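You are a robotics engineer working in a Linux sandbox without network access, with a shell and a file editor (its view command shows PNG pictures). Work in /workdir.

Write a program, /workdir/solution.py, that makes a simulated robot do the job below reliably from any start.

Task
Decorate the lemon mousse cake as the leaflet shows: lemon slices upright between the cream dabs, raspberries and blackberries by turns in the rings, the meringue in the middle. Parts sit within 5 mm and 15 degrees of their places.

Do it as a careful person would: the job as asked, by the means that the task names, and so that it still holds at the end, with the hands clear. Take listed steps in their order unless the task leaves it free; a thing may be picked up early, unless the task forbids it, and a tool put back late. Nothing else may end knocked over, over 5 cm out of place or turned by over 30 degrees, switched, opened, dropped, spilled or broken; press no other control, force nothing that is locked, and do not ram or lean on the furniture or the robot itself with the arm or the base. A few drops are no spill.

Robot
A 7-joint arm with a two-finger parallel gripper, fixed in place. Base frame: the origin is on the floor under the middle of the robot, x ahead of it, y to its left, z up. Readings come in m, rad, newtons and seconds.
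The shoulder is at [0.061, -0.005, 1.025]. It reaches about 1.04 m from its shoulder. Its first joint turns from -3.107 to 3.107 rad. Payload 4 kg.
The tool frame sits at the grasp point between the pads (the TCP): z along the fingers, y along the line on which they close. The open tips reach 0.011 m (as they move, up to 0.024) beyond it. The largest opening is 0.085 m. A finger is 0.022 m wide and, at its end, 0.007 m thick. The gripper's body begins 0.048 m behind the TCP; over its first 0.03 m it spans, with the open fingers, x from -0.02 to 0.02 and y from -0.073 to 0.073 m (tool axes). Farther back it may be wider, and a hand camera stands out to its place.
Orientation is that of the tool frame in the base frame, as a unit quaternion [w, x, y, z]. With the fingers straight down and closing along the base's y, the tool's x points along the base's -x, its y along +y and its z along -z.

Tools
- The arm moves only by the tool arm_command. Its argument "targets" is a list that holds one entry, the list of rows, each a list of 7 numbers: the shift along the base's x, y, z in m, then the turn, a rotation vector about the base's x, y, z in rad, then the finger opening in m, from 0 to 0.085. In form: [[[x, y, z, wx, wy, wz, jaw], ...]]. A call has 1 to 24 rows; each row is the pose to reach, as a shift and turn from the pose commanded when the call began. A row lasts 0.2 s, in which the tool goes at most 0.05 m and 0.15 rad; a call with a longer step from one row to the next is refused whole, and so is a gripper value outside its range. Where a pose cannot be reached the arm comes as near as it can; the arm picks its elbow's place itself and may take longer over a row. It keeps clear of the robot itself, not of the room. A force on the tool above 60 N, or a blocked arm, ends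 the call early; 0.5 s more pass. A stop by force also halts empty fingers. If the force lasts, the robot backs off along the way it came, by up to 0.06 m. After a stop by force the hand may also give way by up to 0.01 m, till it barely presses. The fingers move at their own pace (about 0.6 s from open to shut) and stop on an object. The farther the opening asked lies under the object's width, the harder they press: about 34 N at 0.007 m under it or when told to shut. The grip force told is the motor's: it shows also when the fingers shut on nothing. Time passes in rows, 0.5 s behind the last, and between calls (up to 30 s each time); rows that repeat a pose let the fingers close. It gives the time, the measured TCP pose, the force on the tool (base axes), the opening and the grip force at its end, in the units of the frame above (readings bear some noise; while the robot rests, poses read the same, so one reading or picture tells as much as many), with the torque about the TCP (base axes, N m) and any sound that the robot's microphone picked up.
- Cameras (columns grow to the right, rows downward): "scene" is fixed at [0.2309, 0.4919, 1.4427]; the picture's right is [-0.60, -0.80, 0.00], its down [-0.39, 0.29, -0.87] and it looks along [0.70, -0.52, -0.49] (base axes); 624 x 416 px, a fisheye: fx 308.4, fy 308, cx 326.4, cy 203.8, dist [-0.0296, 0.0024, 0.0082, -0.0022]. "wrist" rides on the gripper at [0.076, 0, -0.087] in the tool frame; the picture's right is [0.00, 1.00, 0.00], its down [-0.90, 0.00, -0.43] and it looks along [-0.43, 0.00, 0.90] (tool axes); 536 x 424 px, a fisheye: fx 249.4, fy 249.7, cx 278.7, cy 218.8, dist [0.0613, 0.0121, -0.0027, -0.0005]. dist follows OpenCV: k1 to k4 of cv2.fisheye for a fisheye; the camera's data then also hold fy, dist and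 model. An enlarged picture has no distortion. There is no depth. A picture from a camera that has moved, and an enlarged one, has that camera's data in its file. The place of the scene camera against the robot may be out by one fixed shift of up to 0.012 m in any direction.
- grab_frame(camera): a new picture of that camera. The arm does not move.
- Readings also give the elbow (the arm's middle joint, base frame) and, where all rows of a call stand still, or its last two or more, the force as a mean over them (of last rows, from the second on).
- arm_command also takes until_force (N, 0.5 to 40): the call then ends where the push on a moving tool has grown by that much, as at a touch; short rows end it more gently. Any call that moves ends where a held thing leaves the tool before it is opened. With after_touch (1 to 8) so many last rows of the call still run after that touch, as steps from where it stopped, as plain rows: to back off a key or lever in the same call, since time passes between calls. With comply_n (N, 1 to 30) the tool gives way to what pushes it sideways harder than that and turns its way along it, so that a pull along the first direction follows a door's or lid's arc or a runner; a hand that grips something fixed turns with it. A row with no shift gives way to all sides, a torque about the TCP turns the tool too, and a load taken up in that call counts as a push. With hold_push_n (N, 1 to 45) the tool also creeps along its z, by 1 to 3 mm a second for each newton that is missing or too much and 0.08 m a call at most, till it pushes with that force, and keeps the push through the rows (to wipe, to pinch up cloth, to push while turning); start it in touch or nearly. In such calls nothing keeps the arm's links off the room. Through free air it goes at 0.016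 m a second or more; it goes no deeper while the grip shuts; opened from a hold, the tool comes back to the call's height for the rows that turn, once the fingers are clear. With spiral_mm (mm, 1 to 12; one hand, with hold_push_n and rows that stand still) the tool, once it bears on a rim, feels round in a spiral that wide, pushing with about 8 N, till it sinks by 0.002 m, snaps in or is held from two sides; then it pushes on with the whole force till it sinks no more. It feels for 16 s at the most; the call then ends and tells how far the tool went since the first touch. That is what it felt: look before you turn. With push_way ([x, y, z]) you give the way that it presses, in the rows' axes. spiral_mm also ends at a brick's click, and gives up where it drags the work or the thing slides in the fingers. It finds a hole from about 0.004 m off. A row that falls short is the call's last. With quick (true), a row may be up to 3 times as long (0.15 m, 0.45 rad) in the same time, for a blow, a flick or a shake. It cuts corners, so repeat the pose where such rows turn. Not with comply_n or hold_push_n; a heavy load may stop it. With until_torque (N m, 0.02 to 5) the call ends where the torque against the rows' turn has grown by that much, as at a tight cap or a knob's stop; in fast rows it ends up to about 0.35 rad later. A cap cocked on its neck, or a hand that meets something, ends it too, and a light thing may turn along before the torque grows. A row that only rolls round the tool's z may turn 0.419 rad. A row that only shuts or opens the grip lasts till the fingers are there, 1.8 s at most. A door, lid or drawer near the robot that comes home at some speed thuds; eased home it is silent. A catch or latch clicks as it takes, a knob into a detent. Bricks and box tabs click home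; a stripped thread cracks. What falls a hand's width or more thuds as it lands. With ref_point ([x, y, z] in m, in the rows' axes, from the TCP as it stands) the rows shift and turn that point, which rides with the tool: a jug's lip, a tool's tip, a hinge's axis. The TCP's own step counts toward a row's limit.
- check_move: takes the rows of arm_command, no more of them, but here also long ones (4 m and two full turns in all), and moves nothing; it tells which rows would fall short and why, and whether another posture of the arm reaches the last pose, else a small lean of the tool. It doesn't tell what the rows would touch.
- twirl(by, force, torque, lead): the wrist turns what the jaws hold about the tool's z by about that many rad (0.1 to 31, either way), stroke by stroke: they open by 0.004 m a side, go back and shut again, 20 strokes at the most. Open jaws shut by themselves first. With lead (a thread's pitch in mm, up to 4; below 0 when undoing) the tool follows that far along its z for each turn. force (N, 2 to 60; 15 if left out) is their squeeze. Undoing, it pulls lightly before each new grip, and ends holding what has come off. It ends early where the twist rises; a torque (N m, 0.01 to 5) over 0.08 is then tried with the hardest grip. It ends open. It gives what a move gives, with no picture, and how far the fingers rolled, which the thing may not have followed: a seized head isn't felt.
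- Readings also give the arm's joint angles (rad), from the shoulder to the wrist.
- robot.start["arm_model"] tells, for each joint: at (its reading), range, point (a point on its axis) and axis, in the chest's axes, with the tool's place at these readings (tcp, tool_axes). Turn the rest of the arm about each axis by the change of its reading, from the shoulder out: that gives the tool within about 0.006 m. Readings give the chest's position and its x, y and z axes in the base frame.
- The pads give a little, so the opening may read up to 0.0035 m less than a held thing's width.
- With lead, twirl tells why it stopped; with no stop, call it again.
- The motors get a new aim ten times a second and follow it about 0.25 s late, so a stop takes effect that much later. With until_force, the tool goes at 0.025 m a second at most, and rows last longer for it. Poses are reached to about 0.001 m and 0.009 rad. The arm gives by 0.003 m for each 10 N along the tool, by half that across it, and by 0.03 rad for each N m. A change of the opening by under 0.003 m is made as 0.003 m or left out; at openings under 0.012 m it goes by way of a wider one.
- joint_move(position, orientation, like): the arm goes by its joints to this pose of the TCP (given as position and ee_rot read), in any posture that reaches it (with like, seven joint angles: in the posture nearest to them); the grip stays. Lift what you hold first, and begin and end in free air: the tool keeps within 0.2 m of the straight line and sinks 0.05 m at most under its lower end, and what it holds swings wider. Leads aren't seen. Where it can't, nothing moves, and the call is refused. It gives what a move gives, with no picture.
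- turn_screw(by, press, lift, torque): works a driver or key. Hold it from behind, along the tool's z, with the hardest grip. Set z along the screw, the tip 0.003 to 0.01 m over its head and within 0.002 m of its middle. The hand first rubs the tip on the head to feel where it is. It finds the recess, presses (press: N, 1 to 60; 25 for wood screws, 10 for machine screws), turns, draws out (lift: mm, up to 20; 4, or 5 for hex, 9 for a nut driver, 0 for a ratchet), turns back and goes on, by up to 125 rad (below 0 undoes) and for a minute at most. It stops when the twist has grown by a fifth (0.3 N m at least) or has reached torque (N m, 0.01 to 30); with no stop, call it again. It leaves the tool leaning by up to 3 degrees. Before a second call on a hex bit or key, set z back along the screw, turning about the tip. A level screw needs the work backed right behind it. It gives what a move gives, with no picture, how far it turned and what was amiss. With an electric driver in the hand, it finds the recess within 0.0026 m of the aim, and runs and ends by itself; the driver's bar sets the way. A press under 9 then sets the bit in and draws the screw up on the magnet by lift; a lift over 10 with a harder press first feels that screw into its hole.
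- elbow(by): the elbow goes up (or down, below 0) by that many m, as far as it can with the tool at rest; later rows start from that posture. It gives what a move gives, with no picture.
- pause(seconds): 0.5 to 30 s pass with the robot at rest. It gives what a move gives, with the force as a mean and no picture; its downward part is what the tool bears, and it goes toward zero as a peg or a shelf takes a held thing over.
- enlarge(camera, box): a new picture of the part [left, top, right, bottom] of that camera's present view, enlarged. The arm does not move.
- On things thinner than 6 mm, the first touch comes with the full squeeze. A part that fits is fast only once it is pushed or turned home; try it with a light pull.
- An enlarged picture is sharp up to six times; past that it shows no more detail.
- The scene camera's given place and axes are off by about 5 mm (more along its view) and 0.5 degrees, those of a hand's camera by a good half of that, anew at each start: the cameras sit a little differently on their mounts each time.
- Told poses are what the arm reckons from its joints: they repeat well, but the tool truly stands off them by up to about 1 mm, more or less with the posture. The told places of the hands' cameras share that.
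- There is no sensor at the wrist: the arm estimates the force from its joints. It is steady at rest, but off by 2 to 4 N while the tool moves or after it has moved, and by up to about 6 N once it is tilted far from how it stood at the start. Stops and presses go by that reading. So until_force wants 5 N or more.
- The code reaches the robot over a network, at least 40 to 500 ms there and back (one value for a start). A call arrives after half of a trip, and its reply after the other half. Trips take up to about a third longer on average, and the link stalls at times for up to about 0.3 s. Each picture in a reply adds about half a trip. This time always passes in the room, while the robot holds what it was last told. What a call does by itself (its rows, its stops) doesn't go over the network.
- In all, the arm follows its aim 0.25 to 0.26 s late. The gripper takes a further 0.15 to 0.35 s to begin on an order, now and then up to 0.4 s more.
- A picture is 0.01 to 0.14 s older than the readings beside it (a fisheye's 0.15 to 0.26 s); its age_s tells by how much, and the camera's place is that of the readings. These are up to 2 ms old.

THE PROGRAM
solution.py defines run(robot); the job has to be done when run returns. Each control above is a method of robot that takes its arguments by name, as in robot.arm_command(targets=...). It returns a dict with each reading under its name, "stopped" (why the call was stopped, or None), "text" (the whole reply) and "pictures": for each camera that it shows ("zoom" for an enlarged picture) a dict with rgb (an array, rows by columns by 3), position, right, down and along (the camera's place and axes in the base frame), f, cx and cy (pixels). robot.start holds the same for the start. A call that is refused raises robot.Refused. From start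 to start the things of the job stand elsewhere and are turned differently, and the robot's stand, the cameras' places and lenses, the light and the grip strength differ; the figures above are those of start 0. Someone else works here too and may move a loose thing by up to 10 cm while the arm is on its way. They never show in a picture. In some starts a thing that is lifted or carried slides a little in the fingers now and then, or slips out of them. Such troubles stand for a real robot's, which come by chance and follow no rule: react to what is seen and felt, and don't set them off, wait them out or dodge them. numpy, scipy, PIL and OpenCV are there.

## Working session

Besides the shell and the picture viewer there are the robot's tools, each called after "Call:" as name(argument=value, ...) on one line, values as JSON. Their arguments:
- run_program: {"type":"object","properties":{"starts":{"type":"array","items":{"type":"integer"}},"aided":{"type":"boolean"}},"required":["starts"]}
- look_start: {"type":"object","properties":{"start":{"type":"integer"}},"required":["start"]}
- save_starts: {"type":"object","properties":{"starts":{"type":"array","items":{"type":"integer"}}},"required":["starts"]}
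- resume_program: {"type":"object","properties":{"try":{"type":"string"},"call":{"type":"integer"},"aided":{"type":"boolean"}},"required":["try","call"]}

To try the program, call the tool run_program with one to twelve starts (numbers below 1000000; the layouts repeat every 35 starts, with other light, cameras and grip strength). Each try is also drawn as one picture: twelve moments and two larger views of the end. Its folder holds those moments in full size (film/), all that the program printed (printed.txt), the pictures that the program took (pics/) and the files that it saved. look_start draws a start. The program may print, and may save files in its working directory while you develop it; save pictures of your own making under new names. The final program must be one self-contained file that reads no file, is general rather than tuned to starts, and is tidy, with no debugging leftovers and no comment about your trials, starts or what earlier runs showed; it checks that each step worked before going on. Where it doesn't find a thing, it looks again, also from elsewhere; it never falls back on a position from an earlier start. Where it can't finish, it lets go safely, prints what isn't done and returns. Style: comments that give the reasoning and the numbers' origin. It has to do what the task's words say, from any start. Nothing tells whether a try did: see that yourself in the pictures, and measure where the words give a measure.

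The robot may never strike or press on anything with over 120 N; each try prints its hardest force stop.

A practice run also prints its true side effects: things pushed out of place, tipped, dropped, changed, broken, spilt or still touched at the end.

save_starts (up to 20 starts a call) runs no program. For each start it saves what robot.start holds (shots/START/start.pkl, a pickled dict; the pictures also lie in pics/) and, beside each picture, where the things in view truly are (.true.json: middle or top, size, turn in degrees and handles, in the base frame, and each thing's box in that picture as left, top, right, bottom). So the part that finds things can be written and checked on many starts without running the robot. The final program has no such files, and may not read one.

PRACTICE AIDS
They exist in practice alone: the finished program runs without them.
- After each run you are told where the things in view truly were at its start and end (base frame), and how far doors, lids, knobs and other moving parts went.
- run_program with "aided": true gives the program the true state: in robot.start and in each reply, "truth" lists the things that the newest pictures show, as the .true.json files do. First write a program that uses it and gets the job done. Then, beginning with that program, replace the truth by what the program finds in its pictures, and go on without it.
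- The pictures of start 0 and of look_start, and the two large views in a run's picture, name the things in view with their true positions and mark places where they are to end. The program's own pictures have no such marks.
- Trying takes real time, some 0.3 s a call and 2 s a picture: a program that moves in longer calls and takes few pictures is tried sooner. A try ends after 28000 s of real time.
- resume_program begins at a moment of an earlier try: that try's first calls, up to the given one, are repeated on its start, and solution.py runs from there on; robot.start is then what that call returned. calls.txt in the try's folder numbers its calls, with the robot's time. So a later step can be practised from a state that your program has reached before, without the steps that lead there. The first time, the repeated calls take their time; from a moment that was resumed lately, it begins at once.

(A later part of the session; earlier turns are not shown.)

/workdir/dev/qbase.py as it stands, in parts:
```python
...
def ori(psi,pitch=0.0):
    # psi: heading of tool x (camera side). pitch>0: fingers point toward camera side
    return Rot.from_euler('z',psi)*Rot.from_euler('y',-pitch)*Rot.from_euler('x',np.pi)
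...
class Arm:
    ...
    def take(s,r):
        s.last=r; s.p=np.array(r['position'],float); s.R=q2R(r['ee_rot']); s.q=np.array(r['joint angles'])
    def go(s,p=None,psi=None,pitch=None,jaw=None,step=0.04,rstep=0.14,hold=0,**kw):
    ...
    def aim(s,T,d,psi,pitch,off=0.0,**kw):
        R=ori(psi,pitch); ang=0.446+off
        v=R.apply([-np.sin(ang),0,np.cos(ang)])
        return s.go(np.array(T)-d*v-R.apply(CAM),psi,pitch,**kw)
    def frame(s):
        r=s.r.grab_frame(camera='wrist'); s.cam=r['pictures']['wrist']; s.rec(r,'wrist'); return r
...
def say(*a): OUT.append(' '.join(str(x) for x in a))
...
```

```bash
cd /workdir; cat runs/010_start*/out.txt
```

```text
['stopped', 'text', 'taken', 'pictures']
0.03 0.0186 30.4>18.3/18.3(1.1s) 30.4>18.3/18.3(1.1s) 30.4>18.3/18.3(1.2s) 30.4>18.3/18.3(1.2s) 30.4>18.3/18.3(1.3s) 30.4>18.1/18.1(1.1s) 30.0>18.1/18.1(1.1s) 30.0>18.1/18.1(1.2s)
0.0236 0.0186 23.2>18.1/18.1(1.2s) 23.2>18.1/18.1(1.2s) 23.9>18.1/18.1(1.2s) 23.9>18.1/18.1(0.9s) 23.9>19.2/19.2(0.9s) 23.9>19.2/19.2(1.1s) 23.9>19.2/19.2(1.0s) 23.9>19.2/19.2(1.0s)
0.0218 0.0186 22.0>19.2/19.2(1.3s) 22.0>19.2/19.2(1.3s) 22.0>19.2/19.2(1.3s) 22.0>18.8/18.8(1.3s) 22.0>18.8/18.8(1.2s) 22.0>18.8/18.8(1.2s) 22.0>18.8/18.8(1.3s) 22.0>18.8/18.8(1.3s)
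0.0206 0.0186 20.9>18.1/18.1(1.3s) 20.9>18.1/18.1(1.3s) 20.9>18.1/18.1(1.3s) 20.9>18.1/18.1(1.2s) 20.9>18.1/18.1(1.2s) 20.9>18.1/18.1(1.2s) 20.9>18.1/18.1(1.2s) 20.9>18.1/18.1(1.2s)
0.0196 0.0186 20.0>20.0/20.0(0.8s) 20.0>20.0/20.0(0.8s) 20.0>20.0/20.0(0.7s) 20.0>20.0/20.0(0.7s) 20.0>20.0/20.0(0.7s) 20.0>20.0/20.0(0.7s) 20.0>20.0/20.0(0.8s) 20.0>20.0/20.0(0.8s)
0.016 0.0046 16.0>3.6/3.6(1.1s) 15.5>5.6/5.6(1.1s) 16.4>4.8/4.8(1.1s) 16.0>4.1/4.1(1.1s) 16.0>4.1/4.1(1.1s) 16.0>4.1/4.1(1.2s) 16.0>4.3/4.3(1.1s) 16.4>4.8/4.8(1.1s)
0.008 0.0046 7.6>5.2/5.2(1.6s) 8.8>5.6/5.6(1.6s) 7.1>4.3/4.3(1.5s) 8.8>5.2/5.2(1.6s) 8.8>5.2/5.2(1.3s) 8.8>5.2/5.2(1.5s) 8.8>5.2/5.2(1.3s) 8.8>4.1/4.1(1.5s)
0.042 0.0298 42.0>30.0/30.0(1.2s) 42.0>30.0/30.0(1.2s) 42.0>30.0/30.0(1.2s) 42.0>30.0/30.0(1.0s) 42.0>30.0/30.0(1.1s) 42.0>30.0/30.0(1.1s) 42.0>30.0/30.0(1.0s) 42.0>30.0/30.0(1.0s)
0.0002 23.8:23.9 23.6:23.9 23.4:23.9 23.2:23.9 23.0:23.9 22.8:23.9 22.6:23.9 22.4:23.9 22.2:23.9 22.0:23.9 21.8:20.9 21.6:20.9 21.4:20.9 21.2:20.9 21.0:20.9 20.8:20.9 20.6:20.9 20.4:20.9 20.2:20.9 20.0:20.9 19.8:20.9 19.6:20.9 19.4:20.9 19.2:20.9
0.0005 23.5:23.9 23.0:23.9 22.5:23.9 22.0:23.9 21.5:20.9 21.0:20.9 20.5:20.9 20.0:20.9 19.5:20.9 19.0:20.9 18.5:17.6 18.0:17.6 17.5:17.6 17.0:17.6 16.5:17.6
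0.001 23.0:23.7 22.0:23.7 21.0:20.9 20.0:20.9 19.0:20.9 18.0:17.6 17.0:17.6
moving 0.085 0.0186 18.8/18.8/18.8 18.8/18.8/18.8 18.8/18.8/18.8 18.3/18.3/18.3 18.8/18.8/18.8 18.8/18.8/18.8 18.3/18.3/18.3 18.8/18.8/18.8 19.2/19.2/19.2 18.3/18.3/18.3 18.3/18.3/18.3 18.3/18.3/18.3
moving 0.03 0.0186 18.3/18.3/18.3 18.3/18.3/18.3 18.3/18.3/18.3 18.3/18.3/18.3 18.3/18.3/18.3 18.3/18.3/18.3 18.3/18.3/18.3 18.3/18.3/18.3 18.3/18.3/18.3 18.3/18.3/18.3 18.3/18.3/18.3 18.3/18.3/18.3
moving 0.0218 0.0186 18.3/18.3/18.3 18.3/18.3/18.3 18.3/18.3/18.3 18.3/18.3/18.3 18.3/18.3/18.3 18.3/18.3/18.3 18.3/18.3/18.3 18.3/18.3/18.3 18.3/18.3/18.3 18.3/18.3/18.3 18.3/18.3/18.3 18.3/18.3/18.3
['stopped', 'text', 'taken', 'pictures']
0.03 0.0186 30.3>18.5/18.5(1.3s) 30.3>18.5/18.5(1.3s) 30.3>18.5/18.5(1.4s) 30.3>18.5/18.5(1.2s) 30.3>18.5/18.5(1.3s) 30.3>18.5/18.5(1.3s) 30.3>18.5/18.5(1.2s) 30.3>18.5/18.5(1.3s)
0.0236 0.0186 23.3>18.5/18.5(1.4s) 23.3>18.5/18.5(1.3s) 23.3>18.5/18.5(1.3s) 23.3>18.5/18.5(1.1s) 23.3>18.5/18.5(1.3s) 23.3>18.5/18.5(1.3s) 23.3>18.5/18.5(1.1s) 23.3>18.5/18.5(1.3s)
0.0218 0.0186 21.1>18.5/18.5(1.5s) 21.1>18.5/18.5(1.4s) 21.1>18.5/18.5(1.4s) 21.1>18.5/18.5(1.4s) 22.6>18.5/18.5(1.4s) 22.6>18.5/18.5(1.4s) 22.6>18.5/18.5(1.4s) 22.6>18.5/18.5(1.4s)
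0.0206 0.0186 20.4>20.4/20.4(0.9s) 20.4>20.4/20.4(0.9s) 20.4>20.4/20.4(0.9s) 20.4>20.4/20.4(1.0s) 20.4>20.4/20.4(0.9s) 20.4>20.4/20.4(0.9s) 20.4>20.4/20.4(0.9s) 20.4>20.4/20.4(0.9s)
0.0196 0.0186 19.2>19.2/19.2(0.9s) 19.2>19.2/19.2(1.0s) 19.2>19.2/19.2(0.9s) 19.2>19.2/19.2(0.9s) 19.2>19.2/19.2(0.9s) 19.2>19.2/19.2(1.0s) 19.2>19.2/19.2(0.9s) 19.2>19.2/19.2(0.9s)
0.016 0.0046 16.3>4.4/4.4(1.4s) 15.5>5.2/5.2(1.4s) 15.9>4.4/4.4(1.3s) 16.3>4.8/4.8(1.3s) 15.9>3.7/3.7(1.3s) 15.5>3.7/3.7(1.3s) 15.5>5.2/5.2(1.3s) 15.9>4.4/4.4(1.3s)
0.008 0.0046 6.7>4.1/4.1(1.6s) 8.5>3.7/3.7(1.6s) 7.0>5.2/5.2(1.4s) 8.1>4.4/4.4(1.6s) 8.9>4.1/4.1(1.3s) 8.1>4.1/4.1(1.4s) 8.5>4.8/4.8(1.7s) 8.1>5.2/5.2(1.4s)
0.042 0.0298 42.2>30.0/30.0(1.2s) 42.2>30.0/30.0(1.3s) 42.2>30.0/30.0(1.1s) 42.2>30.0/30.0(1.4s) 42.2>30.0/30.0(1.4s) 42.2>30.0/30.0(1.3s) 42.2>30.0/30.0(1.1s) 42.2>30.0/30.0(1.3s)
0.0002 23.8:24.1 23.6:24.1 23.4:24.1 23.2:24.1 23.0:24.1 22.8:24.1 22.6:24.1 22.4:24.1 22.2:21.1 22.0:21.1 21.8:21.1 21.6:21.1 21.4:21.1 21.2:21.1 21.0:21.1 20.8:21.1 20.6:21.1 20.4:21.1 20.2:21.1 20.0:21.1 19.8:21.1 19.6:21.1 19.4:21.1 19.2:21.1
0.0005 23.5:24.1 23.0:24.1 22.5:24.1 22.0:21.1 21.5:21.1 21.0:21.1 20.5:21.1 20.0:21.1 19.5:21.1 19.0:18.1 18.5:18.1 18.0:18.1 17.5:18.1 17.0:18.1 16.5:18.1
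0.001 23.0:24.1 22.0:21.1 21.0:21.1 20.0:21.1 19.0:18.1 18.0:18.1 17.0:18.1
moving 0.085 0.0186 19.2/19.2/19.2 18.9/18.9/18.9 18.9/18.9/18.9 18.5/18.5/18.5 18.5/18.5/18.5 18.9/18.9/18.9 19.2/19.2/19.2 18.5/18.5/18.5 18.9/18.9/18.9 18.1/18.1/18.1 19.2/19.2/19.2 18.5/18.5/18.5
moving 0.03 0.0186 18.5/18.5/18.5 18.5/18.5/18.5 18.5/18.5/18.5 18.5/18.5/18.5 18.5/18.5/18.5 18.5/18.5/18.5 18.5/18.5/18.5 18.5/18.5/18.5 18.5/18.5/18.5 18.5/18.5/18.5 18.5/18.5/18.5 18.5/18.5/18.5
moving 0.0218 0.0186 18.5/18.5/18.5 18.5/18.5/18.5 18.5/18.5/18.5 18.5/18.5/18.5 18.5/18.5/18.5 18.5/18.5/18.5 18.5/18.5/18.5 18.5/18.5/18.5 18.5/18.5/18.5 18.5/18.5/18.5 18.5/18.5/18.5 18.5/18.5/18.5
```

```bash
cd /workdir; cat dev/qbase.py > solution.py; cat >> solution.py <<'E'
def main(robot):
    a=Arm(robot); az=0.65
    def g(*js):
        r=robot.arm_command(targets=[[[0,0,0,0,0,0,j] for j in js]]); a.take(r); a.jaw=js[-1]; return r
    def test(seq):
        for j in seq[:-1]: r0=g(j)
        r=g(seq[-1]); r2=robot.pause(seconds=0.6)
        ev=r['grip_force']>8 or r['stopped'] or abs(r['grip_width']-r2['grip_width'])>0.0008
        return '%.1f>%.1f/%.1f%s'%(r0['grip_width']*1e3,r['grip_width']*1e3,r['grip_force'],('!%.1f/%.1f(%.1fs)'%(r2['grip_width']*1e3,r2['grip_force'],r['clock']-r0['clock'])) if ev else ''),ev
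    a.go([0.45*np.cos(az),0.45*np.sin(az),1.07],az,0)
    a.aim([0.6*np.cos(az),0.6*np.sin(az),0.74],0.45,az,0.3); th=a.frame()['truth']
    C=np.array([t for t in th if 'mousse' in t['name']][0]['centre'])
    ns=0
    for t in th:
        P=np.array(t['centre']); n=t['name']; z=np.arctan2(P[1],P[0]); r=np.hypot(*P[:2]); h=t['size'][2]/2
        if n=='lemon slice':
            ns+=1
            if ns>3: continue
            y=np.radians(t['yaw']); psi=y if np.cos(y-az)>0 else y+np.pi; pit=0; dz=0.001
            prot=[[0.016,0.0050]]*3+[[0.016,0.0046]]*3+[[0.016,0.0042]]*2
        elif n.endswith('berry'):
            if t['tilt']>5 or np.linalg.norm(P[:2]-C[:2])<0.18 or r>0.78: continue
            psi=z; pit=0; dz=0.006-h
            prot=[[.03,.0226,.0192]]*2+[[.03,.0192]]*2+[[.03,.0226,.0187]]*2+[[.03,.0187]]*2
        elif 'meringue' in n:
            psi=z; pit=0.45; dz=-0.007; prot=[[.042,.0335,.030]]*2+[[.042,.030]]*2+[[.042,.0335,.0294]]*2+[[.042,.0294]]*2
        else: continue
        off=ori(psi,pit).apply([0,0,-0.024])+[0,0,dz]
        a.go([*(P+off)[:2],0.88],psi,pit,jaw=prot[0][0]); a.go(P+off+[0,0,0.04]); a.go(P+off,step=0.015,hold=2); a.go(P+off,hold=1)
        o=[]
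        for p in prot:
            s,ev=test(p); o.append(s)
            if ev and 'slice' not in n: break
        say(n[:7],*o); g(prot[0][0]); a.go([*a.p[:2],0.88])
E
```

```text
(no output)
```

Call:
run_program(starts=[1,2,9,41], aided=true)

```text
start 1: the program ran to its end; ended at 349 s after 237 calls; force stops 0; side effects: raspberry broken; blackberry broken; blackberry broken; blackberry broken; picture: runs/011_start1/film.png
truly, at the start (base frame, m): lemon mousse cake middle [0.585, 0.345, 0.784], turned -34.0 degrees; lemon slice middle [0.428, 0.446, 0.76], turned -135.0 degrees; lemon slice middle [0.406, 0.468, 0.76], turned -135.0 degrees; lemon slice middle [0.384, 0.49, 0.76], turned -135.0 degrees; lemon slice middle [0.362, 0.512, 0.76], turned -135.0 degrees; lemon slice middle [0.34, 0.534, 0.76], turned -135.0 degrees; lemon slice middle [0.319, 0.555, 0.76], turned -135.0 degrees; raspberry middle [0.733, 0.139, 0.758], turned 171.0 degrees; blackberry middle [0.663, 0.104, 0.753], turned 140.0 degrees; raspberry middle [0.844, 0.053, 0.751], turned 134.0 degrees; blackberry middle [0.635, 0.139, 0.753], turned -128.0 degrees; raspberry middle [0.881, 0.096, 0.751], turned -156.0 degrees; blackberry middle [0.73, 0.213, 0.76], turned -160.0 degrees; toasted meringue middle [0.811, 0.093, 0.764], turned -116.0 degrees; fruit slice rack middle [0.373, 0.501, 0.748], turned -45.0 degrees
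truly, at the end (base frame, m): lemon mousse cake middle [0.585, 0.345, 0.784], turned -34.0 degrees; lemon slice middle [0.428, 0.446, 0.76], turned -135.0 degrees; lemon slice middle [0.406, 0.468, 0.76], turned -135.0 degrees; lemon slice middle [0.384, 0.49, 0.76], turned -135.0 degrees; lemon slice middle [0.362, 0.512, 0.76], turned -135.0 degrees; lemon slice middle [0.34, 0.534, 0.76], turned -135.0 degrees; blackberry middle [0.663, 0.104, 0.753], turned 140.0 degrees; raspberry middle [0.844, 0.053, 0.751], turned 134.0 degrees; blackberry middle [0.635, 0.139, 0.753], turned -128.0 degrees; raspberry middle [0.881, 0.096, 0.751], turned -156.0 degrees; blackberry middle [0.731, 0.214, 0.761], turned -160.0 degrees; toasted meringue middle [0.811, 0.094, 0.764], turned -116.0 degrees; china berry board middle [0.756, 0.12, 0.744], turned -45.0 degrees; striped tea towel middle [1.096, 0.134, 0.763], its own corners [[1.118, 0.112, 0.741], [1.131, 0.254, 0.749], [1.055, 0.171, 0.779], [1.048, -0.039, 0.741]], 21% lying open

start 2: the program ran to its end; ended at 331 s after 236 calls; force stops 0; side effects: raspberry broken; blackberry broken; raspberry broken; blackberry broken; picture: runs/011_start2/film.png
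truly, at the start (base frame, m): lemon mousse cake middle [0.54, 0.275, 0.784], turned 32.0 degrees; lemon slice middle [0.403, 0.417, 0.76], turned -142.0 degrees; lemon slice middle [0.384, 0.442, 0.76], turned -142.0 degrees; lemon slice middle [0.365, 0.466, 0.76], turned -142.0 degrees; lemon slice middle [0.346, 0.491, 0.76], turned -142.0 degrees; lemon slice middle [0.327, 0.515, 0.76], turned -142.0 degrees; lemon slice middle [0.308, 0.54, 0.76], turned -142.0 degrees; raspberry middle [0.713, 0.11, 0.759], turned -176.0 degrees; blackberry middle [0.774, 0.143, 0.75], turned 138.0 degrees; raspberry middle [0.741, 0.171, 0.75], turned 135.0 degrees; blackberry middle [0.599, 0.095, 0.753], turned -43.0 degrees; raspberry middle [0.68, 0.145, 0.759], turned -150.0 degrees; blackberry middle [0.636, 0.062, 0.753], turned -166.0 degrees; toasted meringue middle [0.769, 0.069, 0.764], turned 135.0 degrees; china berry board middle [0.72, 0.083, 0.744], turned -45.0 degrees
truly, at the end (base frame, m): lemon mousse cake middle [0.54, 0.275, 0.784], turned 32.0 degrees; lemon slice middle [0.402, 0.417, 0.76], turned -142.0 degrees; lemon slice middle [0.384, 0.442, 0.76], turned -142.0 degrees; lemon slice middle [0.364, 0.467, 0.76], turned -142.0 degrees; lemon slice middle [0.346, 0.491, 0.76], turned -142.0 degrees; lemon slice middle [0.327, 0.515, 0.76], turned -142.0 degrees; lemon slice middle [0.308, 0.54, 0.76], turned -142.0 degrees; raspberry middle [0.713, 0.11, 0.759], turned -176.0 degrees; blackberry middle [0.774, 0.143, 0.75], turned 138.0 degrees; raspberry middle [0.741, 0.171, 0.75], turned 135.0 degrees; blackberry middle [0.599, 0.095, 0.753], turned -43.0 degrees; raspberry middle [0.68, 0.144, 0.759], turned -149.0 degrees; blackberry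 middle [0.635, 0.066, 0.753], turned -163.0 degrees; toasted meringue middle [0.769, 0.069, 0.764], turned 135.0 degrees; china berry board middle [0.72, 0.083, 0.744], turned -45.0 degrees; striped tea towel middle [1.061, 0.098, 0.763], its own corners [[1.083, 0.076, 0.741], [1.096, 0.219, 0.749], [1.019, 0.135, 0.779], [1.013, -0.074, 0.741]], 21% lying open

start 9: the program ran to its end; ended at 347 s after 257 calls; force stops 0; side effects: raspberry broken; raspberry broken; blackberry broken; picture: runs/011_start9/film.png
truly, at the start (base frame, m): lemon mousse cake middle [0.513, 0.43, 0.784], turned -143.0 degrees; lemon slice middle [0.357, 0.517, 0.76], turned -135.0 degrees; lemon slice middle [0.336, 0.538, 0.76], turned -135.0 degrees; lemon slice middle [0.314, 0.56, 0.76], turned -135.0 degrees; lemon slice middle [0.292, 0.582, 0.76], turned -135.0 degrees; lemon slice middle [0.27, 0.604, 0.76], turned -135.0 degrees; lemon slice middle [0.248, 0.626, 0.76], turned -135.0 degrees; raspberry middle [0.6, 0.234, 0.759], turned -113.0 degrees; blackberry middle [0.679, 0.307, 0.753], turned 146.0 degrees; raspberry middle [0.681, 0.156, 0.759], turned -20.0 degrees; blackberry middle [0.643, 0.119, 0.753], turned 2.0 degrees; raspberry middle [0.638, 0.215, 0.759], turned -73.0 degrees; blackberry middle [0.68, 0.076, 0.75], turned 132.0 degrees; toasted meringue middle [0.733, 0.175, 0.764], turned 135.0 degrees; fruit slice rack middle [0.303, 0.571, 0.748], turned -45.0 degrees
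truly, at the end (base frame, m): lemon mousse cake middle [0.455, 0.358, 0.784], turned -143.0 degrees; lemon slice middle [0.357, 0.517, 0.76], turned -135.0 degrees; lemon slice middle [0.336, 0.538, 0.76], turned -135.0 degrees; lemon slice middle [0.314, 0.56, 0.76], turned -135.0 degrees; lemon slice middle [0.292, 0.582, 0.76], turned -135.0 degrees; lemon slice middle [0.27, 0.604, 0.76], turned -135.0 degrees; lemon slice middle [0.248, 0.626, 0.76], turned -135.0 degrees; raspberry middle [0.6, 0.234, 0.759], turned -113.0 degrees; blackberry middle [0.679, 0.306, 0.753], turned 147.0 degrees; raspberry middle [0.681, 0.155, 0.759], turned -21.0 degrees; blackberry middle [0.643, 0.118, 0.753], turned 1.0 degrees; raspberry middle [0.638, 0.215, 0.759], turned -73.0 degrees; blackberry middle [0.68, 0.076, 0.75], turned 132.0 degrees; toasted meringue middle [0.734, 0.174, 0.764], turned 135.0 degrees; china berry board middle [0.684, 0.189, 0.744], turned -45.0 degrees; striped tea towel middle [1.025, 0.205, 0.763], its own corners [[1.048, 0.182, 0.741], [1.061, 0.325, 0.749], [0.984, 0.242, 0.779], [0.978, 0.032, 0.741]], 21% lying open

start 41: the program ran to its end; ended at 324 s after 265 calls; force stops 0; side effects: raspberry broken; blackberry broken; raspberry broken; raspberry broken; picture: runs/011_start41/film.png
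truly, at the start (base frame, m): lemon mousse cake middle [0.474, 0.367, 0.784], turned 155.0 degrees; lemon slice middle [0.311, 0.465, 0.76], turned -134.0 degrees; lemon slice middle [0.289, 0.486, 0.76], turned -134.0 degrees; lemon slice middle [0.267, 0.508, 0.76], turned -134.0 degrees; lemon slice middle [0.245, 0.53, 0.76], turned -134.0 degrees; lemon slice middle [0.223, 0.551, 0.76], turned -134.0 degrees; lemon slice middle [0.2, 0.573, 0.76], turned -134.0 degrees; raspberry middle [0.605, 0.197, 0.759], turned 14.0 degrees; blackberry middle [0.654, 0.187, 0.761], turned 175.0 degrees; raspberry middle [0.733, 0.174, 0.751], turned 157.0 degrees; blackberry middle [0.67, 0.067, 0.761], turned -27.0 degrees; raspberry middle [0.594, 0.098, 0.751], turned -91.0 degrees; blackberry middle [0.651, 0.261, 0.75], turned -32.0 degrees; toasted meringue middle [0.686, 0.144, 0.764], turned 125.0 degrees; fruit slice rack middle [0.256, 0.519, 0.748], turned -44.0 degrees
truly, at the end (base frame, m): lemon mousse cake middle [0.474, 0.367, 0.784], turned 155.0 degrees; lemon slice middle [0.311, 0.465, 0.76], turned -134.0 degrees; lemon slice middle [0.289, 0.486, 0.76], turned -134.0 degrees; lemon slice middle [0.267, 0.508, 0.76], turned -134.0 degrees; lemon slice middle [0.245, 0.53, 0.76], turned -134.0 degrees; lemon slice middle [0.223, 0.551, 0.76], turned -134.0 degrees; lemon slice middle [0.2, 0.573, 0.76], turned -134.0 degrees; raspberry middle [0.733, 0.175, 0.751], turned 160.0 degrees; blackberry middle [0.648, 0.123, 0.761], turned -25.0 degrees; raspberry middle [0.594, 0.098, 0.751], turned -91.0 degrees; blackberry middle [0.651, 0.261, 0.75], turned -32.0 degrees; toasted meringue middle [0.685, 0.144, 0.764], turned 124.0 degrees;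 china berry board middle [0.649, 0.152, 0.744], turned -46.0 degrees; striped tea towel middle [0.99, 0.169, 0.763], its own corners [[1.012, 0.147, 0.741], [1.025, 0.29, 0.749], [0.949, 0.206, 0.779], [0.942, -0.003, 0.741]], 21% lying open; cake leaflet middle [0.684, 0.555, 0.873], turned -48.0 degrees
```

```bash
cd /workdir; tail -n 30 runs/011_start*/out.txt
```

```text
==> runs/011_start1/out.txt <==
lemon s 15.6>5.2/0.0 16.4>4.8/1.4 16.0>4.8/3.2 16.0>4.8/2.7 16.0>4.8/2.9 16.0>4.8/3.3 16.0>4.8/3.1 16.0>4.8/3.0
lemon s 16.0>6.0/0.1 16.0>6.0/0.0 16.0>6.0/0.0 16.0>4.8/3.1 16.0>4.8/4.2 16.0>4.8/3.3 16.0>4.8/2.6 16.0>4.8/3.0
lemon s 16.0>6.0/0.1 16.0>4.8/3.3 16.0>4.8/3.6 16.0>4.8/3.0 16.0>4.8/3.2 16.0>4.8/3.0 16.0>4.8/3.2 16.0>4.8/2.8
raspber 22.8>19.6/1.3 22.4>20.0/1.4 29.6>19.6/1.4 30.4>17.6/20.6!19.2/0.1(1.1s)
blackbe 22.4>20.0/0.6 22.8>20.0/1.1 30.0>19.6/1.0 30.4>19.6/1.3 22.8>19.6/1.6 22.0>22.0/0.0!19.2/0.0(1.5s)
blackbe 23.2>19.6/0.6 22.4>20.0/0.8 29.6>19.6/1.3 30.4>19.6/0.5 22.8>19.2/1.1 22.4>19.2/1.4 30.0>19.6/0.1!18.8/0.1(2.2s)
blackbe 22.8>19.6/0.8 22.4>20.0/0.5 29.6>19.6/1.8 30.4>19.6/1.0 22.8>19.6/1.6 22.4>19.2/2.1 30.0>19.2/0.0!19.2/0.1(2.0s)
toasted 33.2>30.4/0.4 33.6>30.4/0.1 42.4>30.4/1.3 42.0>30.4/0.5 33.6>30.4/1.6 33.2>30.0/2.2 42.0>30.0/2.8 42.0>30.4/1.1

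==> runs/011_start2/out.txt <==
lemon s 15.9>4.8/3.6 15.9>5.9/0.0 15.9>5.9/0.1 15.9>4.8/4.1 15.9>4.8/4.4 15.9>4.8/3.6 15.9>4.8/4.3 15.9>4.8/4.2
lemon s 15.9>5.9/0.2 15.9>5.9/0.2 15.9>5.9/0.1 15.9>4.8/4.1 15.9>4.8/4.1 15.9>4.8/4.1 15.9>4.8/4.3 15.9>4.8/3.4
lemon s 15.9>5.9/0.0 15.9>5.9/0.1 15.9>4.8/3.5 15.9>4.8/4.2 15.9>4.8/3.6 15.9>4.8/4.3 15.9>4.8/3.9 15.9>4.8/4.1
raspber 22.9>19.6/1.1 22.6>19.6/0.9 29.6>20.0/0.5 30.0>19.6/2.0 22.6>19.2/2.2 23.3>19.2/0.1!19.2/0.1(2.0s)
blackbe 23.3>19.6/0.9 22.6>20.0/0.9 29.6>19.2/1.5 30.3>19.6/0.8 22.6>19.2/1.7 21.8>13.7/14.4!19.2/0.0(1.4s)
raspber 21.8>19.6/0.4 22.6>20.0/0.2 29.6>19.6/1.5 30.3>19.6/0.8 22.6>19.6/1.1 21.8>13.7/13.6!18.9/0.1(1.4s)
blackbe 23.7>20.0/0.9 22.9>19.2/1.1 30.3>19.6/1.0 30.3>20.0/0.8 22.9>17.0/25.8!18.5/0.0(1.1s)
toasted 33.3>30.7/0.9 33.7>30.3/1.9 42.5>30.7/0.9 42.5>30.3/1.8 33.3>30.3/2.3 33.3>30.3/2.6 42.2>30.3/2.5 42.2>30.3/3.4

==> runs/011_start41/out.txt <==
lemon s 16.0>4.8/3.3 16.0>6.0/0.0 16.0>6.0/0.1 16.0>4.8/5.0 16.0>4.8/4.8 16.0>4.8/4.7 16.0>4.8/4.7 16.0>4.8/4.5
lemon s 16.0>6.0/0.1 16.0>6.0/0.0 16.0>6.0/0.1 16.0>4.8/4.6 16.0>4.8/4.7 16.0>4.8/4.6 16.0>4.8/4.8 16.0>4.8/4.5
lemon s 16.0>6.0/0.1 16.0>6.0/0.1 16.0>6.0/0.0 16.0>4.8/4.3 16.0>4.8/4.6 16.0>4.8/4.7 16.0>4.8/4.3 16.0>4.8/4.5
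raspber 22.7>19.6/2.0 22.4>20.0/1.0 29.6>20.0/0.9 30.0>19.6/1.4 22.4>19.6/2.4 23.1>18.5/0.0!18.5/0.1(1.7s)
blackbe 22.4>20.0/0.8 22.7>19.6/1.3 30.4>20.0/0.4 29.6>20.0/0.3 22.7>19.2/9.4!18.5/0.1(1.0s)
raspber 23.1>19.6/0.5 22.4>19.6/0.5 30.4>20.0/0.5 29.6>20.0/1.0 22.7>17.2/22.4!18.9/0.1(1.2s)
blackbe 22.7>18.9/0.0 22.7>19.2/0.0 30.0>19.2/0.0 30.0>19.2/0.3 23.1>19.2/0.0 23.1>19.2/0.1 30.0>19.2/0.0 30.0>19.2/0.2
raspber 23.1>19.6/1.0 22.4>19.6/0.6 29.6>20.0/0.7 30.0>19.6/1.2 22.4>19.2/1.2 23.1>22.0/0.1!18.5/0.1(1.6s)
toasted 33.5>31.2/1.3 34.1>30.8/1.5 42.4>30.8/1.7 42.0>30.8/1.7 33.5>30.8/2.8 33.1>30.8/2.6 42.4>30.8/2.6 42.4>30.8/3.3

==> runs/011_start9/out.txt <==
lemon s 16.4>4.7/1.4 16.1>4.7/2.7 16.1>4.7/2.7 16.1>4.7/2.3 16.1>4.7/2.4 16.1>4.7/2.9 16.1>4.7/2.5 16.1>4.7/3.2
lemon s 16.1>5.9/0.1 16.1>4.7/2.7 16.1>4.7/2.3 16.1>4.7/2.5 16.1>4.7/2.9 16.1>4.7/2.8 16.1>4.7/2.8 16.1>4.7/2.8
lemon s 16.1>5.9/0.1 16.1>5.9/0.0 16.1>4.7/1.8 16.1>4.7/2.4 16.1>4.7/2.4 16.1>4.7/3.1 16.1>4.7/2.4 16.1>4.7/3.0
raspber 22.9>19.5/1.2 22.3>20.1/0.6 30.1>19.5/1.5 30.4>18.9/0.0!18.9/0.0(2.0s)
blackbe 22.9>19.5/1.5 22.3>20.1/0.9 30.1>19.5/1.3 30.4>20.1/0.8 22.9>18.9/0.0!19.2/0.0(2.4s)
raspber 22.0>19.5/0.9 22.3>20.1/0.9 30.1>19.5/1.6 30.4>20.1/1.0 22.9>18.0/19.9!18.3/0.1(1.3s)
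blackbe 22.3>20.1/1.5 22.9>19.5/1.0 30.4>20.1/0.5 30.1>19.5/1.4 22.3>19.2/0.9 22.0>16.4/13.9!18.3/0.0(1.3s)
raspber 22.3>20.1/0.7 22.9>19.5/1.1 30.4>20.1/0.7 30.1>19.5/1.5 22.3>19.5/2.0 22.3>19.5/2.0 30.4>19.5/1.9 30.4>19.5/1.9
toasted 33.2>30.7/1.1 33.5>30.7/0.0 41.5>30.4/1.2 42.5>30.7/0.3 33.5>30.1/7.6 33.2>30.4/1.9 42.5>30.4/1.9 41.8>30.4/1.8
```

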